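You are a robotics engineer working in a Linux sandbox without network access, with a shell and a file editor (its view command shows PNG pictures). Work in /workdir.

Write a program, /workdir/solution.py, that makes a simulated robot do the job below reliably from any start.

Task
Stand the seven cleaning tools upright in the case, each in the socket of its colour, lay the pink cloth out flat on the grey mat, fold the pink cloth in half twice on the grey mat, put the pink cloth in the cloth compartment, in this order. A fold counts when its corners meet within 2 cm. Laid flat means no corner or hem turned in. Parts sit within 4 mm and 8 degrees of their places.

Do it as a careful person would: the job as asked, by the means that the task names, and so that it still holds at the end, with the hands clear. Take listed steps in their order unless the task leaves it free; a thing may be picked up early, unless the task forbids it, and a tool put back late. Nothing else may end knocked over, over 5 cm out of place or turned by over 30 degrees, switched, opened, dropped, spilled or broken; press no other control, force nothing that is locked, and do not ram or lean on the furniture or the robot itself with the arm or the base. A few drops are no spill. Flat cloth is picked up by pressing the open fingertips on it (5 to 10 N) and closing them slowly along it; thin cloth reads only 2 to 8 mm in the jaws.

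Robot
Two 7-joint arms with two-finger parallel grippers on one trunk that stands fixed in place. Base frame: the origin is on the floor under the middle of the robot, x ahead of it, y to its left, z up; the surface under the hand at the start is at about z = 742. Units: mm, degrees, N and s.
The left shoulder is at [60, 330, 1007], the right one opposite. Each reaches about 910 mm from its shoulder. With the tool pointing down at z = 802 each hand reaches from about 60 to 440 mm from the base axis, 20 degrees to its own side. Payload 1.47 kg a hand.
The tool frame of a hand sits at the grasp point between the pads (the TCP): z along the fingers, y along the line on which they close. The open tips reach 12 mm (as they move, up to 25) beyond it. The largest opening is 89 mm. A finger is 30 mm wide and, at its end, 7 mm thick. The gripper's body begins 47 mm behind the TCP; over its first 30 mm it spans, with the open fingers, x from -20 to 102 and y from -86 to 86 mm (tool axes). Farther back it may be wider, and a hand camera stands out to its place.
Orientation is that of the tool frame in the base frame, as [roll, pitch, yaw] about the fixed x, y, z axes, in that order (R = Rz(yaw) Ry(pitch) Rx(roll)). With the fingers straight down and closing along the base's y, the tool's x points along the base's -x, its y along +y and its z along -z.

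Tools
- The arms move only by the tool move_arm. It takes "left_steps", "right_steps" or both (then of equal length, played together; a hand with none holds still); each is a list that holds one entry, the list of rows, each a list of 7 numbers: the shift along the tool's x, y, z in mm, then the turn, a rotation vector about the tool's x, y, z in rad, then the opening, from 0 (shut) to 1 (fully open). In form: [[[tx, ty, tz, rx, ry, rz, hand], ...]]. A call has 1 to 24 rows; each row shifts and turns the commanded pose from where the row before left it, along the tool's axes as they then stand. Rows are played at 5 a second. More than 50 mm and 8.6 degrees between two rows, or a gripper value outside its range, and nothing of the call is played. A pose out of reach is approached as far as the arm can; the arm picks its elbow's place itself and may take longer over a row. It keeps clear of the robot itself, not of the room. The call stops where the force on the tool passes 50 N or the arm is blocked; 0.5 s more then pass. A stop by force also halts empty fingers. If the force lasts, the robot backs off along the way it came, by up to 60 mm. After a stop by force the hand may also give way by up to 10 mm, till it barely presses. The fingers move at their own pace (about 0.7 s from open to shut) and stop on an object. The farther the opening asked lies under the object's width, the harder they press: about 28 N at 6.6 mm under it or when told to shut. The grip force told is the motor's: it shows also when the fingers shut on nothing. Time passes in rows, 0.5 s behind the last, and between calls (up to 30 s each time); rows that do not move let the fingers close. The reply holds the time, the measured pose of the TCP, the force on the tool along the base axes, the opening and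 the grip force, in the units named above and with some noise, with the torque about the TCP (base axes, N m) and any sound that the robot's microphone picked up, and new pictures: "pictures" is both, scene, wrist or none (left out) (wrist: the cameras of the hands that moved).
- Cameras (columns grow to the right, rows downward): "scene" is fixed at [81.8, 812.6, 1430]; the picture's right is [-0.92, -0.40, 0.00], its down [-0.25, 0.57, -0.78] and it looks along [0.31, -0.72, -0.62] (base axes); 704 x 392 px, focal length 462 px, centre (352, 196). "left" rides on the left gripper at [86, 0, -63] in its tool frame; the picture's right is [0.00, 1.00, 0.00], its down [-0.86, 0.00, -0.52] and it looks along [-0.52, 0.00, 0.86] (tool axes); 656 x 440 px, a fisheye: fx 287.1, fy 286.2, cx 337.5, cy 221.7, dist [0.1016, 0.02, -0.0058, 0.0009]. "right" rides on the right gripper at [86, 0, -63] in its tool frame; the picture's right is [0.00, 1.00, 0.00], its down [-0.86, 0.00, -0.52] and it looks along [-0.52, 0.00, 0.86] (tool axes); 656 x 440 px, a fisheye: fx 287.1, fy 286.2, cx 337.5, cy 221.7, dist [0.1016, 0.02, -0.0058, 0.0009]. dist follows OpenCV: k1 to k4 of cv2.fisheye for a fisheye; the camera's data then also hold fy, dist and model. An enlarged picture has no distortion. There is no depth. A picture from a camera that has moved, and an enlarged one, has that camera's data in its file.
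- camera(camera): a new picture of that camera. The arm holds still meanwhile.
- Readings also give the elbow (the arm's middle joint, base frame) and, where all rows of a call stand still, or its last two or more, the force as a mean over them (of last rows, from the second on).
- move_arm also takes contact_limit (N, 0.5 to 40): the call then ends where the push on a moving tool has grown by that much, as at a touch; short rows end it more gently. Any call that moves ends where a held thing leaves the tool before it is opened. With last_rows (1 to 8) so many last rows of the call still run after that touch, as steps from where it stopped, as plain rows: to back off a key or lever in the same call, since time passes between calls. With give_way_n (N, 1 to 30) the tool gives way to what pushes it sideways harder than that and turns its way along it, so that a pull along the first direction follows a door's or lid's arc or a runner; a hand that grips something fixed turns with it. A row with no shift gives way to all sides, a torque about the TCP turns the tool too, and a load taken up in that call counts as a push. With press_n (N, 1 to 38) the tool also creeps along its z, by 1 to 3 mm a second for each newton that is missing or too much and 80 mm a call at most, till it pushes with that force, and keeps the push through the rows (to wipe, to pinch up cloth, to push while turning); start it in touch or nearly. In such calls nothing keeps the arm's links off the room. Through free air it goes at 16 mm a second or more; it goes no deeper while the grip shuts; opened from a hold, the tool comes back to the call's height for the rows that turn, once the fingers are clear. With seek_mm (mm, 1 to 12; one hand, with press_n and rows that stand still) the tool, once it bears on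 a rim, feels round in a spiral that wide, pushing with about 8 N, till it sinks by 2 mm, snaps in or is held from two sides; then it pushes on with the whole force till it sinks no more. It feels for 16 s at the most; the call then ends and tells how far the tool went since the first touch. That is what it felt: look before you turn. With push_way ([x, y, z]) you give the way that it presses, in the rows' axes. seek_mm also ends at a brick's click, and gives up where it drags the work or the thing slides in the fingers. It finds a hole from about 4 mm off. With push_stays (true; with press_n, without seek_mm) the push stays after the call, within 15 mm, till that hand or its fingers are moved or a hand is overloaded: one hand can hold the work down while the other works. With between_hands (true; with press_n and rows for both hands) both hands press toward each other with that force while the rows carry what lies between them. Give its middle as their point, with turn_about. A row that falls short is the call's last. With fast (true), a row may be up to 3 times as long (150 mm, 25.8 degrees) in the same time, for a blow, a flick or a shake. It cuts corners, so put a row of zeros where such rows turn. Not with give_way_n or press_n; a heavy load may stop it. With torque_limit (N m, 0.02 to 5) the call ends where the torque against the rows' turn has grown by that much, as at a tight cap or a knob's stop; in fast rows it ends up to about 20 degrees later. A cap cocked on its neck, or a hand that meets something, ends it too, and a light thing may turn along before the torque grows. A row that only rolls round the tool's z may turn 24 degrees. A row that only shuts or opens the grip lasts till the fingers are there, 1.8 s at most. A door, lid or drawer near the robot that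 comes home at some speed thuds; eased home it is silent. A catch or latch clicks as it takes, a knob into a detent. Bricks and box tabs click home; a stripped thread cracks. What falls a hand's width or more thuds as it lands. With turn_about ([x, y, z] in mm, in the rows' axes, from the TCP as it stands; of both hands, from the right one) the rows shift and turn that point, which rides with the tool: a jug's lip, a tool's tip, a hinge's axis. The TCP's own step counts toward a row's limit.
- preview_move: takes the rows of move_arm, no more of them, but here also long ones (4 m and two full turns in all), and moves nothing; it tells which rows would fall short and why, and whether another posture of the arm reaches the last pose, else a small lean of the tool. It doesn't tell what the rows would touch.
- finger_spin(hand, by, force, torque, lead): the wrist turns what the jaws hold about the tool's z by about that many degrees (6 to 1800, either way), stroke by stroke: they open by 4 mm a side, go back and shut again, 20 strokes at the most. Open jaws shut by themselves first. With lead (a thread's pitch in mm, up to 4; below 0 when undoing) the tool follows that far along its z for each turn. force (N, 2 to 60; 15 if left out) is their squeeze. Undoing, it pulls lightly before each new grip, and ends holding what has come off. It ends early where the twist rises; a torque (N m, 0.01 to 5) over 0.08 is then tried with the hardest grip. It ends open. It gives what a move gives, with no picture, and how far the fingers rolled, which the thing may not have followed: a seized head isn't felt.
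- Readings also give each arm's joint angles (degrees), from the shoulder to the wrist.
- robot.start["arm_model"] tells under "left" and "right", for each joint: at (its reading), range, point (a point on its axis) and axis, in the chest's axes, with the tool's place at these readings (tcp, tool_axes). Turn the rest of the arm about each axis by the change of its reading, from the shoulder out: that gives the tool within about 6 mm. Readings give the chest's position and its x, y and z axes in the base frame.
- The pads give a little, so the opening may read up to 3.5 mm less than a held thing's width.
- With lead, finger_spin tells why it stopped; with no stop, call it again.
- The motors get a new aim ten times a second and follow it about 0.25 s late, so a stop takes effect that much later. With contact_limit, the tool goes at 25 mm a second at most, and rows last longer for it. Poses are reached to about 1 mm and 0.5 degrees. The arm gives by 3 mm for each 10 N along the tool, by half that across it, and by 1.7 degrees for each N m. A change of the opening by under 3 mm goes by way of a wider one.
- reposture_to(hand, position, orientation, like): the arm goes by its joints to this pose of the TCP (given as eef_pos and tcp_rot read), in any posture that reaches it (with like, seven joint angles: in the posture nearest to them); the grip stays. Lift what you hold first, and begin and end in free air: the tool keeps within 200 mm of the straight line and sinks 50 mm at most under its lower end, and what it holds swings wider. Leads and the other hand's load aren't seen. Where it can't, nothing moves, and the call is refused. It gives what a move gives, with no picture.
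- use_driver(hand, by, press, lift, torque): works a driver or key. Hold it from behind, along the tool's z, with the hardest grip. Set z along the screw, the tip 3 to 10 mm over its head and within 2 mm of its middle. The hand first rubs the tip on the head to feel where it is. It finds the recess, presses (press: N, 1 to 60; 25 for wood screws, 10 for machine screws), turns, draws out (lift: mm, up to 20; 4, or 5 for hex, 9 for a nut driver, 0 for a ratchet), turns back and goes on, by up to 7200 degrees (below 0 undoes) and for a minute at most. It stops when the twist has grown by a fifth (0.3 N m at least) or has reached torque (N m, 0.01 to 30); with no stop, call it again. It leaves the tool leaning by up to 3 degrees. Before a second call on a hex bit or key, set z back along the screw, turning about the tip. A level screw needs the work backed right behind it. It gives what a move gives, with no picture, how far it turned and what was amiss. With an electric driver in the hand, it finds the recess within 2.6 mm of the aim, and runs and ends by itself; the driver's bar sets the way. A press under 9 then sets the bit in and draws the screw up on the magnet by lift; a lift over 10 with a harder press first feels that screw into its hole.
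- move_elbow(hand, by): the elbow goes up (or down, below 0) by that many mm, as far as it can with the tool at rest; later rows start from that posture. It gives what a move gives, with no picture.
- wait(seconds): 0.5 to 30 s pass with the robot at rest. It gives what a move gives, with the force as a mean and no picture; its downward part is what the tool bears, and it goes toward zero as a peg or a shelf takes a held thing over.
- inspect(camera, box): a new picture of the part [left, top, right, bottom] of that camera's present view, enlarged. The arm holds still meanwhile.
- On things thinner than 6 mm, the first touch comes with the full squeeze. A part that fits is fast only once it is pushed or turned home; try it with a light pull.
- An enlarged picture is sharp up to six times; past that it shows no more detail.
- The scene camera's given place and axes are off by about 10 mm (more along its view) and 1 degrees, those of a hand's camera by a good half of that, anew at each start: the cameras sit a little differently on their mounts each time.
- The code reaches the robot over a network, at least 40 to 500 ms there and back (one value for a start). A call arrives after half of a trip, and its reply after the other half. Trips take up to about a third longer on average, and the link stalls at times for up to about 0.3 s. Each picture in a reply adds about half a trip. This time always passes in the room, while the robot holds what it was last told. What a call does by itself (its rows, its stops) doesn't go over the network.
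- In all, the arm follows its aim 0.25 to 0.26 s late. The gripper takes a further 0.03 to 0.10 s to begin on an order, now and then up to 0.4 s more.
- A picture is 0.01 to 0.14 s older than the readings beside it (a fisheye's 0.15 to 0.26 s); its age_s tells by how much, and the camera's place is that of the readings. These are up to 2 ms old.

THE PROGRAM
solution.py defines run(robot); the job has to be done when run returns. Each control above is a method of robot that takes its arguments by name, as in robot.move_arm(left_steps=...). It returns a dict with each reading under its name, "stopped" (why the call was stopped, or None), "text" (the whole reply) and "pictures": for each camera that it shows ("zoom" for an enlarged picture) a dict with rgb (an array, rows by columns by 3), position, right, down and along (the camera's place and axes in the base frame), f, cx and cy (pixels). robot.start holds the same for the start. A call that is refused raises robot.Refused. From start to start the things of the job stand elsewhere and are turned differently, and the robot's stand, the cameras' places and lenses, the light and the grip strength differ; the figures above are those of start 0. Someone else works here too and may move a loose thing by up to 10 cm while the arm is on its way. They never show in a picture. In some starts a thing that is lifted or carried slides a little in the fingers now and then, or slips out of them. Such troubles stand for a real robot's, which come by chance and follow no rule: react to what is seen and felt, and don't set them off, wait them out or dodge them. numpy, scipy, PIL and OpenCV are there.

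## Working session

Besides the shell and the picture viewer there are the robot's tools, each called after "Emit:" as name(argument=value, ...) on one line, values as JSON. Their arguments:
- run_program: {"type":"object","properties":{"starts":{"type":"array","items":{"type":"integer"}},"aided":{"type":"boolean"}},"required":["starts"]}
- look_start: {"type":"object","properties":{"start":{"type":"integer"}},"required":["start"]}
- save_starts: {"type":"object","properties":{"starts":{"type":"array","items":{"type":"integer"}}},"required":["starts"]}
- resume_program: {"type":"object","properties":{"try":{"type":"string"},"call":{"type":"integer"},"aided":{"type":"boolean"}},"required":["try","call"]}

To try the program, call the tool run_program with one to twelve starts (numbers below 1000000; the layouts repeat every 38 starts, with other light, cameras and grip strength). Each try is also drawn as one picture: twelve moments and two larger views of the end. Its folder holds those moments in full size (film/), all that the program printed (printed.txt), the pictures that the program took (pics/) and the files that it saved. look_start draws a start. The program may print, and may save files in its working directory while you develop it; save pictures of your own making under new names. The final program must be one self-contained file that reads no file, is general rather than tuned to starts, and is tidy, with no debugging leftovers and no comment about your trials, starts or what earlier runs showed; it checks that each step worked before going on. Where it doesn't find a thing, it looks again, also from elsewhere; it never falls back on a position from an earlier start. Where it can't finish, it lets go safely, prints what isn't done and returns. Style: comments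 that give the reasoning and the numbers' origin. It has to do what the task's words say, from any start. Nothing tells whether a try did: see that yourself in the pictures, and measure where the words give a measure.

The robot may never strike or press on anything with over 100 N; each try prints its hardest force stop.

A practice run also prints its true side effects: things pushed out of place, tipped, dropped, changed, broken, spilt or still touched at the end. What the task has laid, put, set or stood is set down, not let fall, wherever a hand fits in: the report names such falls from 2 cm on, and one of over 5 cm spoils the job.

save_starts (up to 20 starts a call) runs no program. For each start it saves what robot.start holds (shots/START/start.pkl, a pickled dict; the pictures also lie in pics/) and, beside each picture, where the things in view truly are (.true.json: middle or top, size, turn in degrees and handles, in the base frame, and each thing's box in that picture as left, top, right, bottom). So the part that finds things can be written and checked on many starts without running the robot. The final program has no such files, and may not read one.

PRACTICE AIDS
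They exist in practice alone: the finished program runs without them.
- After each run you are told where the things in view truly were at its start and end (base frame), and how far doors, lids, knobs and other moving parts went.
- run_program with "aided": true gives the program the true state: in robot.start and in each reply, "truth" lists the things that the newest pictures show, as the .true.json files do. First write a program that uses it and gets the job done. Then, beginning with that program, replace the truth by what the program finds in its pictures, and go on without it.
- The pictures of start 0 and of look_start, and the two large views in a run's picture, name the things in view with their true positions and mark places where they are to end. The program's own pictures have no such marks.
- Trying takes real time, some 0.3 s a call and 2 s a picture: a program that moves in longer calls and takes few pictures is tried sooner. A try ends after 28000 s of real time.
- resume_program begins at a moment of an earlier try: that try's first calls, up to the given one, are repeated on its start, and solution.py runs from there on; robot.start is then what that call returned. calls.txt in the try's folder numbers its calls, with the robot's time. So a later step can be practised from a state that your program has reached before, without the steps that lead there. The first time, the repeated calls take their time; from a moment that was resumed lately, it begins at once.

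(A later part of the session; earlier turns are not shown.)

```bash
cd /workdir && cat src/20_rig.py
```

```text
# ------------------------------------------------------------------------------------------
# The robot
# ------------------------------------------------------------------------------------------
OPEN = 89.0
STRIDE = 48.0       # mm and degrees per row, just under the limits of move_arm
SWING = 8.3
ROWS_PER_CALL = 24
TIP = np.array([0.0, 0.0, 25.0])    # between the fingertips of a hand opened by up to 40 mm
# From the arm model: the last bend lies 247 mm behind the TCP and 76 mm off the tool's axis,
# and gets at most 649 mm from the shoulder. Near that end the arm is slow, so less is used.
WRIST_BACK, WRIST_ASIDE, ARM_LENGTH = 247.0, 76.0, 636.0
ARM_FOLDED = 200.0
EASY_POSTURE = [-20, -27, 0, 130, 0, 75, 0]     # elbow up, wrist mid-range


class Hand:
    """One arm with its gripper and camera."""

    def __init__(self, rig, name, side):
        self.rig, self.name, self.side = rig, name, side
        self.shoulder = np.array([60.0, 330.0 * side, 1007.0])
        self.asked_gap = OPEN
        self.mount, self.white = np.zeros(6), np.ones(3)
        view = View(rig.robot.start["pictures"][name], self.mount)
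        self.camera_at = self.pose.to_local(view.position)
        self.camera_axes = view.axes @ self.pose.axes

    def reading(self, name):
        return self.rig.reply[f"{self.name}_{name}"]

    @property
    def gap(self):
        return self.reading("finger_gap")

    @property
    def pose(self):
        tcp = np.array(self.reading("eef_pos"), float)
        axes = Rotation.from_euler("xyz", self.reading("tcp_rot"), degrees=True).as_matrix()
        lean = np.degrees(np.arccos(np.clip(-axes[2, 2], -1, 1))) * toward(bearing(axes[:, 2]))
        upright = Rotation.from_rotvec([-lean[1], lean[0], 0], degrees=True)
        # The last joint tells how far the wrist is wound up from the arm's own direction.
        wound = self.heading(tcp) + self.side * self.reading("joint angles")[6]
        return Pose(tcp, wrap(bearing(upright.apply(axes[:, 0])), wound), lean)

    @property
    def tip(self):
        return self.pose.to_base(TIP)

    @property
    def rest_pose(self):
        """High, near and on its own side: out of the other hand's way and view."""
        return Pose(np.array([360.0, 500.0 * self.side, 1030.0]), 25.0 * self.side)

    def heading(self, point):
        return bearing(point[:2] - self.shoulder[:2])

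    def reaches(self, pose, spare=0.0):
        back = pose.to_local(self.shoulder) + WRIST_BACK * UP
        span = np.hypot(back[2], length(back[:2]) - WRIST_ASIDE)
        # The last joint turns 175 degrees either way; the elbow's swing uses some of that.
        wound = abs(wrap(pose.yaw - self.heading(pose.tcp)))
        # With the hand in line with the forearm the wrist would have to flip, so keep it bent.
        # The raised elbow makes the forearm up to 62 degrees steeper than the arm as a whole.
        bend = (np.degrees(np.arctan2(length(back[:2]) - WRIST_ASIDE, -back[2]))
                - np.interp(span, [200, 400, 600, 650], [62, 55, 28, 10]))
        return ARM_FOLDED <= span <= ARM_LENGTH - spare and wound <= 140 and bend >= 12

    def to(self, pose=None, gap=None, stride=STRIDE, rows=1):
        """One leg of a move. Those of the two hands are played together when joined by |."""
        return {self: (pose, gap, stride, rows)}

    def tip_pose(self, point, yaw, lean=(0.0, 0.0)):
        """The fingertips at point, with yaw and lean as near to these as the arm allows."""
        yaw = self.heading(point) + np.clip(wrap(yaw - self.heading(point)), -135, 135)
        for extra in sorted(range(-45, 91, 3), key=abs):
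            pose = Pose.putting(TIP, point, yaw, lean + extra * toward(self.heading(point)))
            if self.reaches(pose):
                return pose
        raise Setback(f"the {self.name} hand can't reach {np.round(point)}")

    def view_pose(self, target, distance, slant=0.0, twist=0.0, above=14.0):
        """A pose whose camera sees target from that distance, from slant degrees off the
        vertical on the shoulder's side, or from as near to that as the arm gets.
        The target shows above the picture's middle, since the fingers fill the lower part."""
        heading = self.heading(target)
        sight = np.array([0, -np.sin(np.radians(above)), np.cos(np.radians(above))]) @ self.camera_axes
        upright = Pose(target, heading + twist).axes @ sight
        own_lean = np.degrees(np.arccos(-upright[2])) * unit(upright[:2])
        for further, angle in itertools.product((0, 50, 100, 150, 200),
                                                sorted(range(-36, 57, 4), key=lambda a: abs(a - slant))):
            pose = Pose.putting(self.camera_at + (distance + further) * sight, target, heading + twist,
                                angle * toward(heading) - own_lean)
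            if self.reaches(pose, spare=10):
                return pose
        raise Setback(f"the {self.name} hand can't get a view of {np.round(target)}")

    def look(self):
        return View(self.rig.robot.camera(camera=self.name)["pictures"][self.name], self.mount, self.white)

    def look_closely(self, points):
        """An enlarged picture that takes in these points, as far as they are in view."""
        pose = self.pose
        right, down, along = self.camera_axes @ pose.axes.T
        whole = View(dict(self.rig.robot.start["pictures"][self.name], right=right, down=down,
                          along=along, position=pose.to_base(self.camera_at)), self.mount)
        pixels = whole.project(points).reshape(-1, 2)
        low = np.clip(pixels.min(axis=0) - 4, 0, whole.size - 40)
        high = np.clip(pixels.max(axis=0) + 4, low + 39, whole.size - 1)
        reply = self.rig.robot.inspect(camera=self.name, box=[int(v) for v in (*low, *high)])
        return View(reply["pictures"]["zoom"], self.mount, self.white)


class Rig:
    """Turns poses into the robot's rows and keeps its latest readings."""

    def __init__(self, robot):
        self.robot = robot
        self.reply = robot.start
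        self.left, self.right = self.hands = Hand(self, "left", 1), Hand(self, "right", -1)

    def other(self, hand):
        return self.right if hand is self.left else self.left

    def _rows(self, legs):
        """Rows for each hand that takes part, and the pose that each row ends in."""
        hands = [hand for hand in self.hands if any(hand in leg for leg in legs)]
        states = {hand: [np.r_[hand.pose.tcp, hand.pose.yaw, hand.pose.lean, hand.asked_gap]]
                  for hand in hands}
        for leg in legs:
            ends = {hand: states[hand][-1].copy() for hand in hands}
            count = 1
            for hand, (pose, gap, stride, rows) in leg.items():
                if pose is not None:
                    ends[hand][:6] = *pose.tcp, wrap(pose.yaw, hand.heading(pose.tcp)), *pose.lean
                if gap is not None:
                    ends[hand][6] = gap
                change = ends[hand] - states[hand][-1]
                count = max(count, rows, length(change[:3]) / stride,
                            (abs(change[3]) + length(change[4:6])) / SWING)
            for hand in hands:
                states[hand] += list(np.linspace(states[hand][-1], ends[hand], int(np.ceil(count)) + 1)[1:])
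        rows, poses = {}, {}
        for hand in hands:
            path = [Pose(state[:3], state[3], state[4:6]) for state in states[hand]]
            rows[hand] = [np.r_[a.to_local(b.tcp), Rotation.from_matrix(a.axes.T @ b.axes).as_rotvec(),
                                np.clip(state[6] / OPEN, 0, 1)].round(6).tolist()
                          for a, b, state in zip(path, path[1:], states[hand][1:])]
            poses[hand] = path[1:]
        return rows, poses

    def _raise_elbows(self, legs):
        """Move by move an elbow sags outward. Reaching out from there would wind the shoulder
        up to its stop, so the elbow is raised before a long move."""
        for hand in self.hands:
            goals = [leg[hand][0] for leg in legs if hand in leg and leg[hand][0]]
            lift, roll = np.radians(hand.reading("joint angles")[1:3])
            sag = np.degrees(np.arcsin(abs(np.sin(lift) * np.sin(roll))))
            wound_up = lift < 0 and np.cos(roll) < 0
            if sag > 20 and not wound_up and any(length(goal.tcp - hand.pose.tcp) > 100 for goal in goals):
                self.reply = self.robot.move_elbow(hand=hand.name, by=200)

    def move(self, *legs, **options):
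        """Plays the legs. Returns whether a touch (contact_limit) ended them early; any other
        early end is a Setback."""
        if not options:
            self._raise_elbows(legs)
        rows, poses = self._rows(legs)
        count = len(next(iter(rows.values())))
        for first in range(0, count, ROWS_PER_CALL):
            last = min(first + ROWS_PER_CALL, count)
            steps = {f"{hand.name}_steps": [rows[hand][first:last]] for hand in rows}
            self.reply = self.robot.move_arm(**steps, **options)
            stopped = self.reply["stopped"]
            if stopped and ("as much as was asked" in stopped or "seek_mm" in options):
                return True
            if stopped:
                raise (Slipped if "left the tool" in stopped else Setback)(stopped)
            for hand in rows:
                # A row out of reach ends a call without a stop. Pressing moves the hand too.
                if "press_n" not in options and length(hand.pose.tcp - poses[hand][last - 1].tcp) > 15:
                    raise Setback(f"the {hand.name} arm fell short")
                hand.asked_gap = rows[hand][last - 1][6] * OPEN
        return False

    def settle(self):
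        """The arm lags by 0.25 s and a picture is as old again, so wait before measuring."""
        self.reply = self.robot.wait(seconds=0.5)

    def rest(self, hand):
        """Takes an empty hand up and aside, and undoes any twist that its arm has gathered."""
        pose = hand.rest_pose
        if hand.pose.tcp[2] < 940:
            self.move(hand.to(Pose(at_height(hand.pose.tcp, 950), hand.pose.yaw, hand.pose.lean)))
        twist = np.abs(np.subtract(hand.reading("joint angles"), EASY_POSTURE))[[0, 2, 4, 6]]
        if np.any(twist > [120, 90, 70, 130]):
            angles = Rotation.from_matrix(pose.axes).as_euler("xyz", degrees=True)
            self.reply = self.robot.reposture_to(hand=hand.name, position=pose.tcp.tolist(),
                                                 orientation=angles.tolist(), like=EASY_POSTURE)
        if length(hand.pose.tcp - pose.tcp) > 20 or hand.asked_gap < OPEN - 1:
            self.move(hand.to(pose, OPEN))
```

```bash
cd /workdir && cat src/50_clothsee.py src/60_cloth.py
```

```text
# ------------------------------------------------------------------------------------------
# Seeing the cloth
# ------------------------------------------------------------------------------------------
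CLOTH_HUE = 335.0
CLOTH_SIZE = 270.0
OUTLINE_PITCH = 0.5


def pinkness(rgb):
    """Above 0 on the cloth. Red exceeds green there by a fifth of their sum or more, in light
    and in shade; unlike on the red and the purple tool, blue lies between the two."""
    red, green, blue = cv2.split(rgb)
    excess = red - green
    return np.minimum.reduce([excess - 0.13 * (red + green) - 3,
                              4 * (blue - green - 0.06 * excess), 2 * (red - blue) + 0.3 * excess])


@dataclass
class Corner:
    """A sharp, jutting point of the cloth's outline."""
    at: np.ndarray
    sides: np.ndarray       # unit vectors along the outline, away from the point
    runs: np.ndarray        # how far the outline keeps straight along each of them
    blunt: float            # how far the outline stays behind the point where the sides meet

    @property
    def inward(self):
        return unit(self.sides.sum(axis=0))

    @property
    def angle(self):
        return np.degrees(np.arccos(np.clip(self.sides[0] @ self.sides[1], -1, 1)))

    @property
    def promise(self):
        """From 0 to 1: how much this looks like one of the cloth's own corners, lying free.
        Those are sharp and square with straight hems, where a fold is rounded."""
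        return (np.exp(-((self.angle - 88) / 22) ** 2 - (self.blunt / 1.2) ** 2)
                * np.sqrt(np.prod(np.clip(self.runs / 45, 0, 1))))


class Outline:
    """The cloth's outline, anticlockwise, as it falls on the level that the cloth lies on."""

    def __init__(self, points):
        self.points = points
        self.area = cv2.contourArea(points.astype(np.float32))
        self.middle = points.mean(axis=0)

    @classmethod
    def seen(cls, view, middle, half, z=MAT_Z):
        """The outline of the largest pink patch within half of middle, or None."""
        pitch = max(OUTLINE_PITCH, half / 600)
        grid = level_grid(middle, half, z, pitch)
        pink = view.resample(pinkness(cv2.GaussianBlur(view.rgb, (0, 0), 0.7)), grid) > 0
        contours, _ = cv2.findContours(pink.astype(np.uint8), cv2.RETR_EXTERNAL, cv2.CHAIN_APPROX_NONE)
        contour = max(contours, key=cv2.contourArea, default=None)
        if contour is None or cv2.contourArea(contour) * pitch ** 2 < 0.05 * CLOTH_SIZE ** 2:
            return None
        if cv2.contourArea(contour, oriented=True) < 0:
            contour = contour[::-1]
        points = gaussian_filter1d(grid[contour[:, 0, 1], contour[:, 0, 0], :2], 1.0, axis=0, mode="wrap")
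        way = np.r_[0, np.cumsum(length(np.diff(points, axis=0)))]
        even = np.arange(0, way[-1], OUTLINE_PITCH)
        return cls(np.stack([np.interp(even, way, column) for column in points.T], axis=1))

    def _stretch(self, index, start, stop):
        """The outline from start to stop mm beyond a point (negative: before it)."""
        steps = np.arange(start, stop, np.sign(stop - start) * OUTLINE_PITCH) / OUTLINE_PITCH
        return self.points[(index + np.rint(steps).astype(int)) % len(self.points)]

    @cached_property
    def corners(self):
        reach = int(5 / OUTLINE_PITCH)
        chords = (np.roll(self.points, -reach, axis=0) - self.points) @ [1, 1j]
        bend = np.degrees(np.angle(chords * np.roll(chords, reach).conj()))
        corners = []
        for index in np.flatnonzero((bend > 35) & (bend == maximum_filter1d(bend, 2 * reach, mode="wrap"))):
            anchors, sides, runs = [], [], []
            for way in (1, -1):
                near, far = self._stretch(index, 2.5 * way, 10 * way), self._stretch(index, 2.5 * way, 330 * way)
                side = unit(near[-4:].mean(axis=0) - near[:4].mean(axis=0))
                # A hem may curve gently; it has ended where it has swerved by 30 degrees.
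                swerved = unit(far[reach:] - far[:-reach]) @ side < np.cos(np.radians(30))
                anchors.append(near.mean(axis=0))
                sides.append(side)
                runs.append(5 + OUTLINE_PITCH * np.argmax(np.r_[swerved, True]))
            along = np.linalg.lstsq(np.c_[sides[0], -sides[1]], anchors[1] - anchors[0], rcond=None)[0]
            blunt = length(self._stretch(index, -4, 4) - (anchors[0] + along[0] * sides[0])).min()
            corners.append(Corner(self.points[index], np.array(sides), np.array(runs), blunt))
        return sorted(corners, key=lambda corner: -corner.promise)

    def far_hems(self, corner):
        """(point, inward, doubt) for places on the two hems that do not end in a corner from
        which the cloth was drawn out. It runs straight from there, so a fold points at that
        corner, while the line of such a hem passes it at the cloth's width."""
        for index in range(0, len(self.points), int(5 / OUTLINE_PITCH)):
            piece = self._stretch(index, -16, 16)
            inward = toward(bearing(piece[-1] - piece[0]) + 90)
            offset = corner - self.points[index]
            sideways = np.sqrt(max(offset @ offset - CLOTH_SIZE ** 2, 0))
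            off = np.degrees(np.arccos(unit(offset) @ inward) - np.arctan(sideways / CLOTH_SIZE))
            if length(offset) > CLOTH_SIZE - 20 and sideways < CLOTH_SIZE - 50:
                yield self.points[index], inward, abs(off) / 20 + np.ptp(piece @ inward) / 3 + sideways / 150

    @cached_property
    def quad(self):
        """The four corners in which lines along the sides of a flat or folded cloth meet:
        near right, far right, far left and near left."""
        box = cv2.boxPoints(cv2.minAreaRect(self.points.astype(np.float32)))
        quad = box[np.argsort([bearing(point - box.mean(axis=0)) for point in box])].astype(float)
        for _ in range(2):
            normals, distances = [], []
            for start, end in zip(quad, np.roll(quad, -1, axis=0)):
                side = Frame((start + end) / 2, bearing(end - start))
                along, inward = side.to_local(self.points).T
                near = (np.abs(along) < 0.4 * length(end - start)) & (inward < side.to_local(self.middle)[1] / 2)
                slope, offset = np.polyfit(along[near], inward[near], 1) if near.sum() > 20 else (0, 0)
                normals.append(toward(side.turn + np.degrees(np.arctan(slope)) + 90))
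                distances.append(normals[-1] @ side.to_base((0, offset)))
            quad = np.array([np.linalg.solve([normals[k - 1], normals[k]], [distances[k - 1], distances[k]])
                             for k in range(4)])
        return quad


# ------------------------------------------------------------------------------------------
# Spreading, folding and stowing the cloth
# ------------------------------------------------------------------------------------------
PINCH_GAP = 38.0
BITE = 32.0         # one finger is set down this far inside the outline, the other outside
PINCH_DEPTH = BITE - PINCH_GAP / 2
PRESS = 7.0         # N
THINNEST = 0.7      # the fingers read under 0.3 mm on nothing and over 1 mm on cloth


def arm_clearance(poses):
    """The room between the two hands and wrists (55 mm in radius) at these poses."""
    shapes = []
    for hand, pose in poses.items():
        back = pose.to_local(hand.shoulder)
        wrist = pose.to_base(at_height(WRIST_ASIDE * unit(back[:2]), -WRIST_BACK))
        forearm = wrist + 200 * unit(hand.shoulder + 200 * UP - wrist)
        links = np.r_[np.linspace(pose.to_base(-WRIST_BACK * UP), wrist, 4), np.linspace(wrist, forearm, 8)]
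        shapes.append([(pose.to_base(hand_points(hand, PINCH_GAP)), 0), (links, 55)])
    return min(cKDTree(a).query(b)[0].min() - radius_a - radius_b
               for (a, radius_a), (b, radius_b) in itertools.product(*shapes))


class Folder:
    """Handles the cloth."""

    def __init__(self, site):
        self.site, self.rig = site, site.rig

    def over_mat(self, place, height):
        return at_height(self.site.mat.to_base(place), MAT_Z + height)

    def look(self, hand, aside=(0, 0)):
        middle = self.over_mat((0, 0), 0)
        self.rig.move(hand.to(hand.view_pose(self.over_mat(aside, 0), 420), OPEN))
        self.rig.settle()
        outline = Outline.seen(hand.look(), middle, 450)
        if outline is None:
            raise Setback("the cloth was not found")
        middle = (outline.points.min(axis=0) + outline.points.max(axis=0)) / 2
        points = at_height(outline.points + 12 * unit(outline.points - middle), MAT_Z)
        return Outline.seen(hand.look_closely(points), middle, 240)

    def pinch_poses(self, hand, middle, closing):
        """(cost, pose) for each way round that the hand can set its fingers down about middle."""
        points = hand_points(hand, PINCH_GAP)
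        for yaw in (closing - 90, closing + 90):
            for tilt in (0, 10, -10, 20, -20, 30, -30):
                pose = Pose.putting(TIP, at_height(middle, MAT_Z + corner_drop(tilt)), yaw, tilt * toward(yaw))
                if hand.reaches(pose) and hand.reaches(pose + 70 * UP) and self.site.clearance((pose + 4 * UP).to_base(points)) > 4:
                    yield abs(tilt) / 60 + (wrap(yaw - hand.heading(middle)) / 250) ** 2, pose
                    break

    def corner_poses(self, hand, corner):
        for off in (0, 40, -40):
            closing = bearing(corner.inward) + off
            middle = corner.at + PINCH_DEPTH / np.cos(np.radians(off)) * corner.inward
            for cost, pose in self.pinch_poses(hand, middle, closing):
                yield cost + abs(off) / 150, pose

    def aside(self, hand, pose):
        """The pose with the same fingertips in which a hand leans out of the other's way."""
        return hand.tip_pose(at_height(pose.to_base(TIP), MAT_Z + 20), pose.yaw, 28 * toward(-55 * hand.side))

    def partners(self, outline, corner, anchor, anchor_pose, drawn):
        hand = self.rig.other(anchor)
        anchor_pose = self.aside(anchor, anchor_pose)
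        options = []
        for other in outline.corners:
            if other.promise > 0.15 and -50 < length(other.at - corner) - CLOTH_SIZE < 20:
                options += [(cost - other.promise, pose) for cost, pose in self.corner_poses(hand, other)]
        if drawn:
            for point, inward, doubt in sorted(outline.far_hems(corner), key=lambda hem: hem[2])[:12]:
                options += [(1 + doubt + cost, pose)
                            for cost, pose in self.pinch_poses(hand, point + PINCH_DEPTH * inward, bearing(inward))]
        options.sort(key=lambda option: option[0])
        return next((option for option in options if arm_clearance({anchor: anchor_pose, hand: option[1]}) > 30), None)

    def pinch(self, poses, gap=PINCH_GAP):
        rig = self.rig

        def legs(rise=None, **options):
            return dict(item for hand, pose in poses.items()
                        for item in hand.to(None if rise is None else pose + rise * UP, **options).items())

        for hand, pose in poses.items():
            self.site.travel(hand, pose + 60 * UP, gap)
        rig.move(legs(20, stride=20))
        rig.move(legs(2, stride=5), contact_limit=5)
        rig.move(legs(rows=4), legs(gap=0, rows=3), legs(rows=2), press_n=PRESS)
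        rig.move(legs(10, stride=4), legs(30, stride=15))
        if any(hand.gap < THINNEST for hand in poses):
            raise Setback("the fingers did not catch the cloth")

    def draw_out(self, hand):
        side = hand.side
        trail = self.site.mat.turn - 40 * side
        yaw = wrap(trail, 0, 360)
        far = max(x for x in range(0, 401, 10) if length(self.site.mat.to_base(np.array([-150, 125 * side]) + x * toward(-40 * side)) - hand.shoulder[:2]) < 865)
        def at(along, height, lean):
            point = self.over_mat(np.array([-150, 125 * side]) + along * toward(-40 * side), height)
            return hand.tip_pose(point, yaw, lean * toward(trail))
        self.rig.move(hand.to(hand.tip_pose(at_height(hand.tip, MAT_Z + 200), hand.pose.yaw)),
                      hand.to(at(far / 2, 420, 0)), hand.to(at(far, 400, 0)), hand.to(rows=3))
        self.rig.move(hand.to(at(far - 80, 350, 0), stride=30), hand.to(at(20, 45, 25), stride=35), hand.to(at(0, 20, 25), stride=20))

    def lay(self, yaws):
        rig, mat = self.rig, self.site.mat
        left, right = (mat.to_local(hand.tip) for hand in rig.hands)
        start = np.r_[(left + right) / 2, bearing(left - right), length(left - right), [hand.pose.yaw for hand in rig.hands]]

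        def legs(state, height, lean=0, **options):
            x, y, across, width, *turned = state
            leg = {}
            for hand, yaw in zip(rig.hands, turned):
                point = self.over_mat(np.array([x, y]) + hand.side * width / 2 * toward(across), height)
                leg |= hand.to(hand.tip_pose(point, yaw, np.array([lean, -20 * hand.side])), **options)
            return leg

        high = CLOTH_SIZE + 20
        end = np.r_[30, 0, 90, start[3] - 15, yaws]
        rig.move(*(legs(start + share * (end - start), height) for share, height in ((0.1, 130), (0.4, 220), (0.7, 270), (1, high))))
        end[3] = 1.5 * CLOTH_SIZE
        if not rig.move(legs(end, high, stride=3), contact_limit=2):
            raise Slipped("the cloth did not come taut")
        width = length(rig.left.tip - rig.right.tip) - 8
        log('taut', start[3], width, [h.gap for h in rig.hands])
        def at(x):
            return np.r_[x, 0, 90, width, yaws]
        far = max(x for x in range(0, 201, 10) if all(
            length(mat.to_base((x, hand.side * width / 2)) - hand.shoulder[:2]) < 865 for hand in rig.hands))
        rig.move(legs(at(30), high), legs(at(far), high - 20, stride=35), legs(at(far), high - 20, rows=3))
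        rig.move(legs(at(far - 90), CLOTH_SIZE - 55, stride=25), legs(at(-100), 40, 20, stride=30), legs(at(-135), 14, 20, stride=15))
        return width

    def release(self, *hands):
        rig = self.rig
        rig.move(dict(item for hand in hands for item in hand.to(gap=40, rows=3).items()))
        rig.move(dict(item for hand in hands for item in hand.to(hand.pose + np.array([-25, 15 * hand.side, 20]), stride=10).items()),
                 dict(item for hand in hands for item in hand.to(hand.pose + np.array([-25, 15 * hand.side, 130])).items()))

    def spread(self):
        rig = self.rig
        rig.rest(rig.left)
        outline = self.look(rig.right)
        corners = [corner for corner in outline.corners if corner.promise > 0.6]
        if len(corners) == 4 and outline.area > 0.9 * CLOTH_SIZE ** 2:
            return True
        options = []
        for corner, hand in itertools.product(outline.corners[:4], rig.hands):
            for cost, pose in self.corner_poses(hand, corner):
                partner = corner.promise > 0.15 and self.partners(outline, corner.at, hand, pose, False)
                cost += -corner.promise + (partner[0] - 1 if partner else 0.3 * (hand is rig.right))
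                options.append((cost, hand, pose, partner))
        cost, anchor, pose, partner = min(options, key=lambda option: option[0])
        log('anchor', anchor.name, cost, pose.to_base(TIP), pose.lean, partner and partner[0])
        other = rig.other(anchor)
        rig.rest(other)
        self.pinch({anchor: pose})
        if not partner:
            self.draw_out(anchor)
        for _ in range(3):
            rig.move(anchor.to(self.aside(anchor, anchor.pose)))
            if not partner:
                outline = self.look(other, (30, -50 * anchor.side))
                corner = anchor.tip[:2] + 20 * unit(anchor.tip[:2] - outline.middle)
                partner = self.partners(outline, corner, anchor, anchor.pose, True)
                log('partner', partner and (partner[0], partner[1].to_base(TIP), partner[1].lean))
            if not partner:
                break
            self.pinch({other: partner[1]})
            width = self.lay([0, 0])
            if partner[0] < 1 and width < CLOTH_SIZE - 10:
                self.release(anchor, other)
                return False
            self.release(other)
            partner = None
        self.release(anchor)
        return False

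    def fold_once(self, outline, depth=7, gap=30):
        rig, quad = self.rig, outline.quad
        ends = {rig.left: quad[[3, 2]], rig.right: quad[[0, 1]]}
        way = bearing(quad[1] + quad[2] - quad[0] - quad[3])
        poses = {}
        for hand, (start, end) in ends.items():
            closing = way - 45 * hand.side
            poses[hand] = min(self.pinch_poses(hand, start + depth * toward(closing), closing), key=lambda option: option[0])[1]
        self.pinch(poses, gap)

        def legs(share, height, **options):
            leg = {}
            for hand, (start, end) in ends.items():
                point = start + share * (end - start) + 7 * toward(way - 90 * hand.side) + (5 - 8 * share) * toward(way)
                leg |= hand.to(hand.tip_pose(at_height(point, MAT_Z + height), poses[hand].yaw + 45 * hand.side * min(1, 2 * share)), **options)
            return leg

        rig.move(*(legs(share, height, stride=22) for share, height in ((0.1, 55), (0.3, 95), (0.5, 108), (0.7, 85), (0.9, 38))),
                 legs(1, 10, stride=10))
        log('held', ctruth().tolist(), [h.tip for h in rig.hands])
        rig.move(legs(1, 10, gap=30, rows=3))
        rig.move(legs(1.1, 20, stride=10), legs(1.1, 100))

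    def fold_again(self, outline, depth=10, gap=36):
        rig, quad, hand = self.rig, outline.quad, self.rig.right
        start, end = quad[:2].mean(axis=0), quad[2:].mean(axis=0)
        way = bearing(end - start)
        pose = min(self.pinch_poses(hand, start + depth * toward(way), way), key=lambda option: option[0])[1]
        self.pinch({hand: pose}, gap)

        def leg(share, height, **options):
            point = start + share * (end - start) + (5 - 10 * share) * toward(way)
            return hand.to(hand.tip_pose(at_height(point, MAT_Z + height), pose.yaw, -25 * min(share, 1) * toward(way)), **options)

        rig.move(*(leg(share, height, stride=22) for share, height in ((0.1, 55), (0.3, 95), (0.5, 108))))
        rig.robot.camera(camera='left')
        rig.move(*(leg(share, height, stride=22) for share, height in ((0.7, 85), (0.9, 42))), leg(1, 16, stride=10))
        tipshot(hand); log('held', ctruth().tolist(), hand.tip)
        rig.move(leg(1, 16, gap=30, rows=3))
        rig.move(leg(1.1, 26, stride=10), leg(1.1, 110))

    def stow(self, outline, depth=10, gap=36):
        rig, site, quad, hand = self.rig, self.site, outline.quad, self.rig.left
        start, end = quad[2:].mean(axis=0), quad[:2].mean(axis=0)
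        way, size = bearing(end - start), length(end - start)
        pose = min(self.pinch_poses(hand, start + depth * toward(way), way), key=lambda option: option[0])[1]
        middle = site.case.to_base(COMPARTMENT_AT)
        options = []
        for trail in site.case.turn + np.arange(0, 360, 90):
            yaw = pose.yaw + trail - way
            path = [hand.tip_pose(at_height(middle + along * toward(trail), CASE_FLOOR + height), yaw)
                    for along, height in ((size / 2, size + 30), (size / 2, size), (size / 2 - 30, size - 20), (15 - size / 2, 30), (5 - size / 2, 14))]
            room = min(site.clearance(pose.to_base(hand_points(hand, 30))) for pose in path)
            options.append((min(room, 8) - length(path[-1].lean) / 20 - abs(wrap(yaw - hand.heading(middle))) / 60, trail, path))
        log('stow', [o[:2] for o in options])
        _, trail, path = max(options, key=lambda option: option[0])
        rig.rest(rig.right)
        self.pinch({hand: pose}, gap)
        rig.move(hand.to(hand.tip_pose(at_height((start + end) / 2, MAT_Z + size), pose.yaw), stride=20),
                 hand.to(hand.tip_pose(at_height((start + end) / 2, 1040), pose.yaw), stride=25))
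        rig.robot.camera(camera='right')
        rig.move(hand.to(hand.tip_pose(at_height(path[0].to_base(TIP), 1040), path[0].yaw), stride=25), hand.to(path[0], stride=25), hand.to(rows=3))
        rig.move(*(hand.to(pose, stride=15) for pose in path[1:]))
        rig.move(hand.to(gap=30, rows=3))
        rig.move(hand.to(hand.pose + 40 * UP, stride=10), hand.to(hand.pose + 130 * UP))

    def let_go(self):
        rig = self.rig
        for hand in sorted(rig.hands, key=lambda hand: THINNEST < hand.gap < 15):
            if THINNEST < hand.gap < 15 and hand.tip[2] > MAT_Z + 40:
                if THINNEST < rig.other(hand).gap < 15:
                    self.release(rig.other(hand)); rig.rest(rig.other(hand))
                self.draw_out(hand)
            if hand.asked_gap < 30:
                self.release(hand)
            rig.rest(hand)
```

```bash
cd /workdir && cat src/35_site.py src/40_tools.py
```

```text
# ------------------------------------------------------------------------------------------
# What stands where, and how much room a hand has among it
# ------------------------------------------------------------------------------------------
def finger_reach(gap):
    """How far the fingertips lie beyond the TCP; they swing back as they open."""
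    return float(np.interp(gap, [0, 15, 30, 45, 60, 75, 89], [24.3, 25.2, 24.9, 23.4, 21, 17.2, 12.3]))


def corner_drop(tilt):
    """How far a fingertip's corner lies under its middle when the hand is tilted edgeways."""
    return 15 * abs(np.sin(np.radians(tilt)))


def hand_points(hand, gap):
    """Points on the outside of the hand, in the tool's axes, from boxes round its parts."""
    pad, end, knuckle = gap / 2, finger_reach(gap), 52 + 0.38 * gap
    finger = [(-15, 15, pad, pad + 7, end - 15, end), (-15, 15, pad, pad + 13, end - 52, end - 15),
              (-9, 9, pad, pad + 23, end - 52, end - 28), (-10, 10, pad, (pad + 23 + knuckle) / 2, end - 60, end - 45),
              (-10, 10, pad, knuckle, end - 85, end - 58)]
    boxes = [(box, 5) for box in finger] + [((a, b, -d, -c, e, f), 5) for a, b, c, d, e, f in finger]
    x, y, z = hand.camera_at
    boxes += [((-27, 27, -52, 52, -90, -47), 9), ((-56, 45, -50, 50, -290, -75), 20),
              ((x - 14, x + 28, y - 15, y + 15, z - 34, z + 10), 9), ((30, x, -6, 6, -115, z - 15), 12)]
    points = []
    for box, pitch in boxes:
        low, high = np.array(box[::2], float), np.array(box[1::2], float)
        lines = [np.linspace(a, b, int((b - a) / pitch) + 2) for a, b in zip(low, high)]
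        solid = np.stack(np.meshgrid(*lines), axis=-1).reshape(-1, 3)
        points.append(solid[np.any((solid == low) | (solid == high), axis=1)])
    return np.concatenate(points)


class Site:
    """The latest knowledge of the table."""

    def __init__(self, rig):
        self.rig = rig
        self.case = self.mat = None
        self.tools = {}

    def socket(self, kind):
        """The tool as it is to stand."""
        return Tool(kind, at_height(self.case.to_base(kind.socket), CASE_FLOOR), UP)

    def packed(self, kind):
        tool = self.tools.get(kind)
        return tool is not None and tool.upright and length(tool.foot - self.socket(kind).foot) < 4

    def on_table(self, points, margin=0.0):
        local = self.mat.to_local(points)
        return np.all((local > TABLE_FROM_MAT[0] + margin) & (local < TABLE_FROM_MAT[1] - margin), axis=-1)

    def ground(self, points):
        """The height of what a thing would rest on at these places."""
        def within(local, size):
            return np.all(np.abs(local) < size / 2, axis=-1)

        in_case = self.case.to_local(points)
        return np.select([within(in_case - COMPARTMENT_AT, COMPARTMENT_SIZE), within(in_case, CASE_SIZE),
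                          within(self.mat.to_local(points), MAT_SIZE)], [CASE_FLOOR, CASE_TOP, MAT_Z], TABLE_Z)

    def case_distance(self, points):
        local = self.case.to_local(points)
        hollow = np.abs(local - COMPARTMENT_AT).max(axis=1) - COMPARTMENT_SIZE / 2
        solid = outside(*(np.abs(local) - CASE_SIZE / 2).T, points[:, 2] - CASE_TOP)
        return np.maximum(solid, np.minimum(-hollow, points[:, 2] - CASE_FLOOR))

    def fixed_clearance(self, points):
        """The least distance of these points from the table, the wall and the case."""
        wall = TABLE_FROM_MAT[1, 0] - self.mat.to_local(points)[:, 0].max()
        return min(points[:, 2].min() - TABLE_Z, wall, self.case_distance(points).min())

    def tool_clearance(self, points, ignore=None):
        return min((tool.distance(points).min() for tool in self.tools.values() if tool.kind is not ignore),
                   default=np.inf)

    def clearance(self, points):
        return min(self.fixed_clearance(points), self.tool_clearance(points))

    def travel(self, hand, goal, gap=None, load=()):
        """Up, across and down, high enough to pass everything by 15 mm, also with the points
        of a load. The way across curves round the shoulder, where the arm can't go."""
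        start = hand.pose
        points = np.concatenate([hand_points(hand, max(hand.gap, gap or 0)), start.to_local(np.reshape(load, (-1, 3)))])
        for height in min(start.tcp[2], goal.tcp[2]) + np.arange(0, 190, 10):
            ends = [[hand.heading(pose.tcp), length((pose.tcp - hand.shoulder)[:2]), max(pose.tcp[2], height),
                     wrap(pose.yaw, hand.heading(pose.tcp)), *pose.lean] for pose in (start, goal)]
            path = [Pose(at_height(hand.shoulder[:2] + radius * toward(heading), z), yaw, np.array(lean))
                    for heading, radius, z, yaw, *lean in np.linspace(*ends, 31)]
            if all(self.clearance(pose.to_base(points)) > 15 for pose in path):
                break
        self.rig.move(hand.to(path[0], stride=25))
        self.rig.move(*(hand.to(pose, gap) for pose in path[10::10]), hand.to(goal, stride=30))

    def look_down(self, hand, place, distance=400, slant=0):
        self.rig.move(hand.to(hand.view_pose(at_height(place, TABLE_Z), distance, slant), OPEN))
        self.rig.settle()
        return hand.look()

    def search(self, hand, spot, name):
        """Looks at the table from one place after another on this hand's side."""
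        for x, y in ((540, 220), (680, 300), (440, 150), (600, 60), (600, 450)):
            view = self.look_down(hand, (x, 80 + y * hand.side))
            found = spot(view)
            if found:
                return found
        raise Setback(f"the {name} was not found")

    def balance_white(self, hand):
        """The table round the case is neutral, so its colour is that of the light and camera."""
        view = hand.look()
        points = at_height(self.case.middle + 230 * toward(np.arange(0, 360, 2)), TABLE_Z)
        colours = np.stack([view.sample(channel, points) for channel in cv2.split(view.picture["rgb"])], axis=1)
        colours = colours[view.shows(points) & (colours.max(axis=1) < 250)].astype(float)
        if len(colours) > 10:
            light = colours[colours.min(axis=1) >= np.median(colours.min(axis=1))]
            hand.white = np.clip(np.median(light / light.mean(axis=1, keepdims=True), axis=0), 0.85, 1.15)

    def calibrate(self, hand, views, doubt):
        """The given camera poses are off by more than the sockets' play. Seen from several
        sides and distances, the rings fix both the camera's true mount and the case."""
        sightings = []
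        for distance, slant, twist in views:
            field = socket_field(self.case)
            self.rig.move(hand.to(hand.view_pose(field.mean(axis=0), distance, slant, twist, above=8)))
            self.rig.settle()
            if not sightings:
                self.balance_white(hand)
            view = hand.look_closely(field)
            rings = ring_middles(view, self.case)
            if len(rings) >= 3:
                sightings.append((view.picture, list(rings), view.project(at_height(list(rings.values()), CASE_TOP))))
        if len(sightings) < len(views) - 1:
            raise Setback("the rings were not seen well enough to calibrate")
        mount, case, errors = fit_mount(sightings, self.case, doubt)
        if errors.max() > 2:
            raise Setback("the views of the rings disagree")
        hand.mount = mount
        return case

    def survey(self):
        rig, left, right = self.rig, self.rig.left, self.rig.right
        rig.rest(right)
        rig.rest(left)
        self.case = self.search(left, spot_case, "case")
        self.case = self.calibrate(left, ((380, 0, 0), (280, 0, 90), (220, -20, 0), (280, 0, -90), (330, 20, -20)), 30)
        rig.rest(left)
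        self.calibrate(right, ((440, 15, 0), (400, 15, 70), (340, 0, 0), (400, 15, -70)), 1)
        self.mat = self.search(right, spot_mat, "mat")
        rig.rest(right)

    def follow_case(self, view):
        """Updates the case from the rings in a picture; tells whether they were about there."""
        rings = ring_middles(view, self.case)
        while rings:
            local, seen = np.array([kind.socket for kind in rings], float), np.array(list(rings.values()))
            # One or two rings can only confirm the case's place and trim it a little.
            shift = np.clip((seen - self.case.to_base(local)).mean(axis=0), -3, 3)
            case = fit_frame(local, seen) if len(rings) > 2 else Frame(self.case.middle + shift, self.case.turn)
            errors = length(case.to_base(local) - seen)
            if errors.max() < 0.8:
                packed = [kind for kind in KINDS if self.packed(kind)]
                self.case = case
                self.tools.update({kind: self.socket(kind) for kind in packed})
                return True
            del rings[list(rings)[np.argmax(errors)]]
        return False

    def spot_tool(self, kind, views, least=0.35):
        """The tool as it best explains these pictures: packed, standing or lying. Or None."""
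        matches = [colour_match(view.rgb, kind) for view in views]

        def best_two(scores):
            """A true place looks right from two sides, even if it is hidden from others."""
            return np.tensordot([0.4, 0.6], np.sort(scores, axis=0)[-2:], 1)

        def rated(foot, axis, lowest=0.0):
            foot, axis = (array.reshape(-1, 3) for array in np.broadcast_arrays(foot, axis))
            if not len(foot):
                return 0, None
            scores = best_two([Tool(kind, foot, axis).likeness(*seen, lowest) for seen in zip(views, matches)])
            return scores.max(), Tool(kind, foot[np.argmax(scores)], axis[np.argmax(scores)])

        def coloured(points):
            return points[best_two([view.sample(match, points) for view, match in zip(views, matches)]) > 0.5]

        places = level_grid(self.mat.to_base(TABLE_FROM_MAT.mean(axis=0)), 480, 0, 3.0).reshape(-1, 3)
        places = places[self.on_table(places, -30)]
        places[:, 2] = self.ground(places)
        level = at_height(toward(np.arange(0, 360, 12)), 0)
        low = 0.35 * kind.body      # under the label's white letters
        packed = rated(self.socket(kind).foot + level_grid(np.zeros(2), 2, 0, 2.0), UP, CASE_TOP - CASE_FLOOR)
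        standing = rated(coloured(places + low * UP) - low * UP, UP)
        lying = rated(coloured(places + kind.radius * UP)[:, None] - low * level, level)
        # The more freedom a guess has, the better it has to fit.
        score, tool = max((1.5 * packed[0], self.socket(kind)), standing, (lying[0] - 0.1, lying[1]),
                          key=lambda entry: entry[0])
        return tool if score > least else None

    def find_tools(self):
        """Looks the table over until all the tools are found, from more places if need be."""
        hand, views = self.rig.left, []
        self.rig.rest(self.rig.right)
        self.rig.rest(hand)
        for places in (((-20, 580), (-90, 430), (-20, 280), (-90, 130)), ((60, -40), (160, 250), (160, 500))):
            views += [self.look_down(hand, self.mat.to_base(place), slant=-12) for place in places]
            if not self.follow_case(min(views, key=lambda view: length(view.position[:2] - self.case.middle))):
                self.case = self.search(hand, spot_case, "case")
            found = {kind: self.spot_tool(kind, views) for kind in KINDS}
            self.tools = {kind: tool for kind, tool in found.items() if tool}
            if all(found.values()):
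                return

    def check_neighbours(self, view, tool):
        """Makes sure that no other tool has been put near this one since the table was seen."""
        for kind, known in self.tools.items():
            if kind is not tool.kind and not self.packed(kind) and length(known.foot - tool.foot) < 220:
                seen = self.spot_tool(kind, [view, view], 0.7)
                if seen and seen.upright and length(seen.foot - known.foot) > 20 and refit_tool(view, seen):
                    raise Setback(f"the {kind.name} has been moved")


# ------------------------------------------------------------------------------------------
# Packing the tools
# ------------------------------------------------------------------------------------------
SOCKET_DEPTH = CASE_TOP - CASE_FLOOR
SIDE_ROOM = 5.0     # between each open finger and the tool; neighbours stand from 18 mm away
GOOD_CLEARANCE = 4.0


@dataclass(frozen=True)
class Grip:
    """A way to hold a tool: the fingertips at a height on it, and the hand tilted from its axis
    toward the camera's side, about the line on which the fingers close."""
    hand: Hand
    kind: Kind
    tilt: float
    height: float

    @classmethod
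    def for_packing(cls, hand, kind, tilt):
        """With 22 mm of the pads on the tool, as long as that leaves 5 mm over the case."""
        return cls(hand, kind, tilt, max(kind.shoulder - 22, SOCKET_DEPTH + 5 + corner_drop(tilt)))

    @property
    def gap(self):
        return 2 * (self.kind.radius + SIDE_ROOM)

    def pose(self, tool, yaw):
        """The hand's pose on the upright tool."""
        return Pose.putting(TIP, tool.at(self.height), yaw, self.tilt * toward(yaw))


class Packer:
    """Takes the tools to their sockets."""

    def __init__(self, site):
        self.site, self.rig = site, site.rig
        self.loads = {}     # for a hand that holds a tool: the tool and the hand's pose as taken

    # -------------------------------------------------------------------------- planning
    def room(self, hand, pose, points, kind):
        """The hand's clearance at a pose on a tool, if it can get there and lift from there.
        The fingers are meant to come close to case and table, so 2 mm are enough for those."""
        if not (hand.reaches(pose) and hand.reaches(pose + 120 * UP)):
            return -np.inf
        points = pose.to_base(points)
        fixed = self.site.fixed_clearance(points)
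        return min(self.site.tool_clearance(points, kind), fixed if fixed < 2 else np.inf)

    def best_yaw(self, grip, tool):
        """The clearance and yaw of the roomiest way round that an upright tool can be held."""
        points, options = hand_points(grip.hand, grip.gap), []
        for twist in range(-112, 113, 7):
            yaw = grip.hand.heading(tool.foot) + twist
            room = self.room(grip.hand, grip.pose(tool, yaw), points, tool.kind)
            options.append((min(room, 14) - abs(twist) / 60, room, yaw))
        return max(options)[1:]

    def choose_grip(self, tool):
        """The straightest grip with room and reach both at the tool and at its socket (or else
        the roomiest), and its clearance."""
        options = []
        for tilt, hand in itertools.product((0, 10, 20, -10, 30, -20, 38, 46), self.rig.hands):
            grip = Grip.for_packing(hand, tool.kind, tilt)
            options.append((grip, min(self.best_yaw(grip, at)[0] for at in (tool, self.site.socket(tool.kind)))))
            if options[-1][1] >= GOOD_CLEARANCE:
                break
        return max(options, key=lambda option: option[1])

    def choose_order(self, kinds):
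        """The usual order; but a hand that has to lean out over the near sockets to reach the
        far ones must fill those first."""
        site, known = self.site, self.site.tools

        def tightest(order):
            site.tools, rooms = dict(known), [GOOD_CLEARANCE]
            for kind in order:
                rooms += [self.choose_grip(known[kind])[1]] if known[kind].upright else []
                site.tools[kind] = site.socket(kind)
            site.tools = known
            return min(rooms)

        def lateness(kind, weight):
            return KINDS.index(kind) - weight * length(site.socket(kind).foot - self.rig.left.shoulder)

        if tightest(kinds) >= GOOD_CLEARANCE:
            return kinds
        return max((sorted(kinds, key=lambda kind: lateness(kind, weight)) for weight in (0, 0.03, 0.1, 1)), key=tightest)

    def free_places(self, kind):
        """Places on the bare table with 40 mm of room round them, the roomiest first."""
        site = self.site
        places = level_grid(site.mat.to_base(TABLE_FROM_MAT.mean(axis=0)), 400, TABLE_Z, 40).reshape(-1, 3)
        places = places[site.on_table(places, 60) & (site.ground(places) == TABLE_Z)]
        rooms = np.array([min(site.tool_clearance(place[None], kind), site.case_distance(place[None])[0],
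                              site.mat.to_local(place)[1] - MAT_SIZE[1] / 2) for place in places])
        return [places[index] for index in np.argsort(-rooms) if rooms[index] > 40 + kind.radius]

    def grips_on_lying(self, tool, leans):
        """Each (grip, pose) with room on a lying tool. The fingers lean toward its foot by one
        of the given angles, with the camera toward its top (side 1) or toward its foot (-1)."""
        kind = tool.kind
        for (side, lean), share, hand in itertools.product(leans, (0.7, 0.5), self.rig.hands):
            grip = Grip(hand, kind, side * (90 - lean), share * kind.shoulder)
            fingers = -np.sin(np.radians(lean)) * tool.axis - np.cos(np.radians(lean)) * UP
            past_axis = (kind.radius - 3 - corner_drop(lean)) / -fingers[2]
            pose = Pose.putting(TIP, tool.at(grip.height) + past_axis * fingers,
                                bearing(side * tool.axis), -lean * tool.axis[:2])
            if self.room(hand, pose, hand_points(hand, grip.gap), kind) > 2:
                yield grip, pose

    # -------------------------------------------------------------------------- moving
    def descend(self, hand, pose, heights):
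        """Comes down on a pose in stages, each of which takes out what the last one missed.
        Going on downward keeps the play in the joints to one side."""
        for height in heights:
            self.rig.move(hand.to(pose + height * UP, stride=12))

    def held(self, hand):
        tool, pose = self.loads[hand]
        return tool.carried(pose, hand.pose)

    def take(self, grip, pose):
        """Takes a tool at about that pose. Someone may have moved it, or put another beside it,
        so the hand looks again from just above and feels its way down."""
        site, rig, hand, kind = self.site, self.rig, grip.hand, grip.kind
        rig.rest(rig.other(hand))
        expected = site.tools[kind]
        over = expected.hull()[:, 2].max() + 20 + corner_drop(length(pose.lean)) - pose.to_base(TIP)[2]
        site.travel(hand, pose + over * UP, grip.gap)
        rig.settle()
        site.check_neighbours(hand.look(), expected)
        tool = refit_tool(hand.look_closely(expected.hull(30)), expected)
        if tool is None:
            raise Setback(f"the {kind.name} is no longer where it was")
        pose = pose.moved_with(expected.frame, tool.frame)
        self.descend(hand, pose, (over - 8, over - 14))
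        if rig.move(hand.to(pose, stride=4), contact_limit=4) and hand.pose.tcp[2] > pose.tcp[2] + 4:
            raise Setback(f"the fingers met something on their way to the {kind.name}")
        rig.move(hand.to(gap=2 * kind.radius - 8, rows=2), hand.to(rows=2))
        if abs(hand.gap - 2 * kind.radius) > 4:
            raise Setback(f"the {kind.name} is not between the fingers")
        self.loads[hand] = tool.carried(pose, hand.pose), hand.pose
        del site.tools[kind]

    def release(self, hand):
        tool, gap = self.held(hand), hand.gap + 2 * SIDE_ROOM
        del self.loads[hand]
        self.rig.move(hand.to(gap=gap), hand.to(rows=2))
        self.rig.move(hand.to(hand.pose + (tool.hull()[:, 2].max() + 30 - hand.tip[2]) * UP, stride=12))

    def set_down(self, hand, pose):
        """Lowers a held tool until it bears on what is under it, and lets go."""
        self.site.travel(hand, pose + 25 * UP, load=self.held(hand).hull())
        self.rig.move(hand.to(pose + -10 * UP, stride=2), contact_limit=3)
        self.release(hand)

    def insert(self, grip):
        site, rig, hand, kind = self.site, self.rig, grip.hand, grip.kind
        yaw = self.best_yaw(grip, site.socket(kind))[1]
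        site.travel(hand, grip.pose(site.socket(kind), yaw) + (SOCKET_DEPTH + 30) * UP, load=self.held(hand).hull())
        # Seen from the same place, rings and tool share the camera's errors, which so cancel.
        rig.settle()
        if not site.follow_case(hand.look_closely(socket_field(site.case))):
            raise Setback("the case is no longer where it was")
        tool = refit_held(hand.look_closely(self.held(hand).hull(20)), self.held(hand), hand.pose)
        if tool is None:
            raise Setback(f"the {kind.name} has shifted too far in the fingers")
        axis = tool.axis @ hand.pose.axes
        tilt = np.degrees(np.arctan2(axis[0], -axis[2]))
        home = Pose.putting(hand.pose.to_local(tool.foot), site.socket(kind).foot, yaw, tilt * toward(yaw))
        self.descend(hand, home + SOCKET_DEPTH * UP, (20, 12, 6))
        rig.move(hand.to(home + -8 * UP, stride=2), contact_limit=4)
        if hand.pose.tcp[2] - home.tcp[2] > 6:      # it bears on the rim or binds
            rig.move(hand.to(rows=3), press_n=8, seek_mm=4, push_way=(-UP @ hand.pose.axes).tolist())
        log('inserted', kind.name, hand.pose.tcp - home.tcp)
        if hand.pose.tcp[2] - home.tcp[2] > SOCKET_DEPTH / 2:
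            raise Setback(f"the {kind.name} did not go into its socket")
        self.release(hand)
        site.tools[kind] = site.socket(kind)

    def stand_up(self, tool):
        """Stands a fallen tool on a free place. The hand can't go level so near the table, so
        it takes the tool at a slant and makes the quarter turn through the vertical. Where
        there is no room for that, the tool is first laid where there is."""
        kind, slants = tool.kind, ((1, 28), (-1, 45))
        places = self.free_places(kind)
        for (grip, pose), place in itertools.product(self.grips_on_lying(tool, slants), places):
            room, yaw = self.best_yaw(grip, Tool(kind, place, UP))
            if room > 3 * GOOD_CLEARANCE:
                self.take(grip, pose)
                foot = grip.hand.pose.to_local(self.held(grip.hand).foot)
                return self.set_down(grip.hand, Pose.putting(foot, place, yaw, grip.tilt * toward(yaw)))
        steep = list(itertools.product((1, -1), (0, 20, -20)))
        for (grip, pose), place, turn in itertools.product(self.grips_on_lying(tool, steep), places, range(0, 360, 45)):
            axis = at_height(toward(turn), 0)
            laid = Tool(kind, place + kind.radius * UP - kind.height / 2 * axis, axis)
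            goal = pose.moved_with(tool.frame, laid.frame) + (laid.foot[2] - tool.foot[2]) * UP
            if (self.room(grip.hand, goal, hand_points(grip.hand, grip.gap), kind) > GOOD_CLEARANCE
                    and any(self.grips_on_lying(laid, slants))):
                self.take(grip, pose)
                return self.set_down(grip.hand, goal)
        raise Setback(f"there is no way to stand the {kind.name} up")

    def let_go(self):
        """Puts back what a hand still holds, and takes the hands clear."""
        for hand in self.rig.hands:
            if hand in self.loads and hand.gap > hand.asked_gap + 3:
                self.set_down(hand, self.loads[hand][1])
            self.loads.pop(hand, None)
            if hand.tip[2] < TABLE_Z + 120:
                self.rig.move(hand.to(gap=max(hand.gap + 6, hand.asked_gap)), hand.to(hand.pose + 60 * UP, stride=12))
            self.rig.rest(hand)

    def step(self):
        """Looks the table over and packs what is loose. Tells whether all was packed already."""
        site = self.site
        site.find_tools()
        loose = [kind for kind in KINDS if kind in site.tools and not site.packed(kind)]
        if not loose and len(site.tools) < len(KINDS):
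            raise Setback("not found: " + ", ".join(kind.name for kind in KINDS if kind not in site.tools))
        for kind in self.choose_order(loose):
            tool = site.tools[kind]
            if not tool.upright:
                self.stand_up(tool)
                break
            grip, room = self.choose_grip(tool)
            if room <= 0:
                raise Setback(f"there is no room to pack the {kind.name}")
            self.take(grip, grip.pose(tool, self.best_yaw(grip, tool)[1]))
            self.insert(grip)
        return not loose
```

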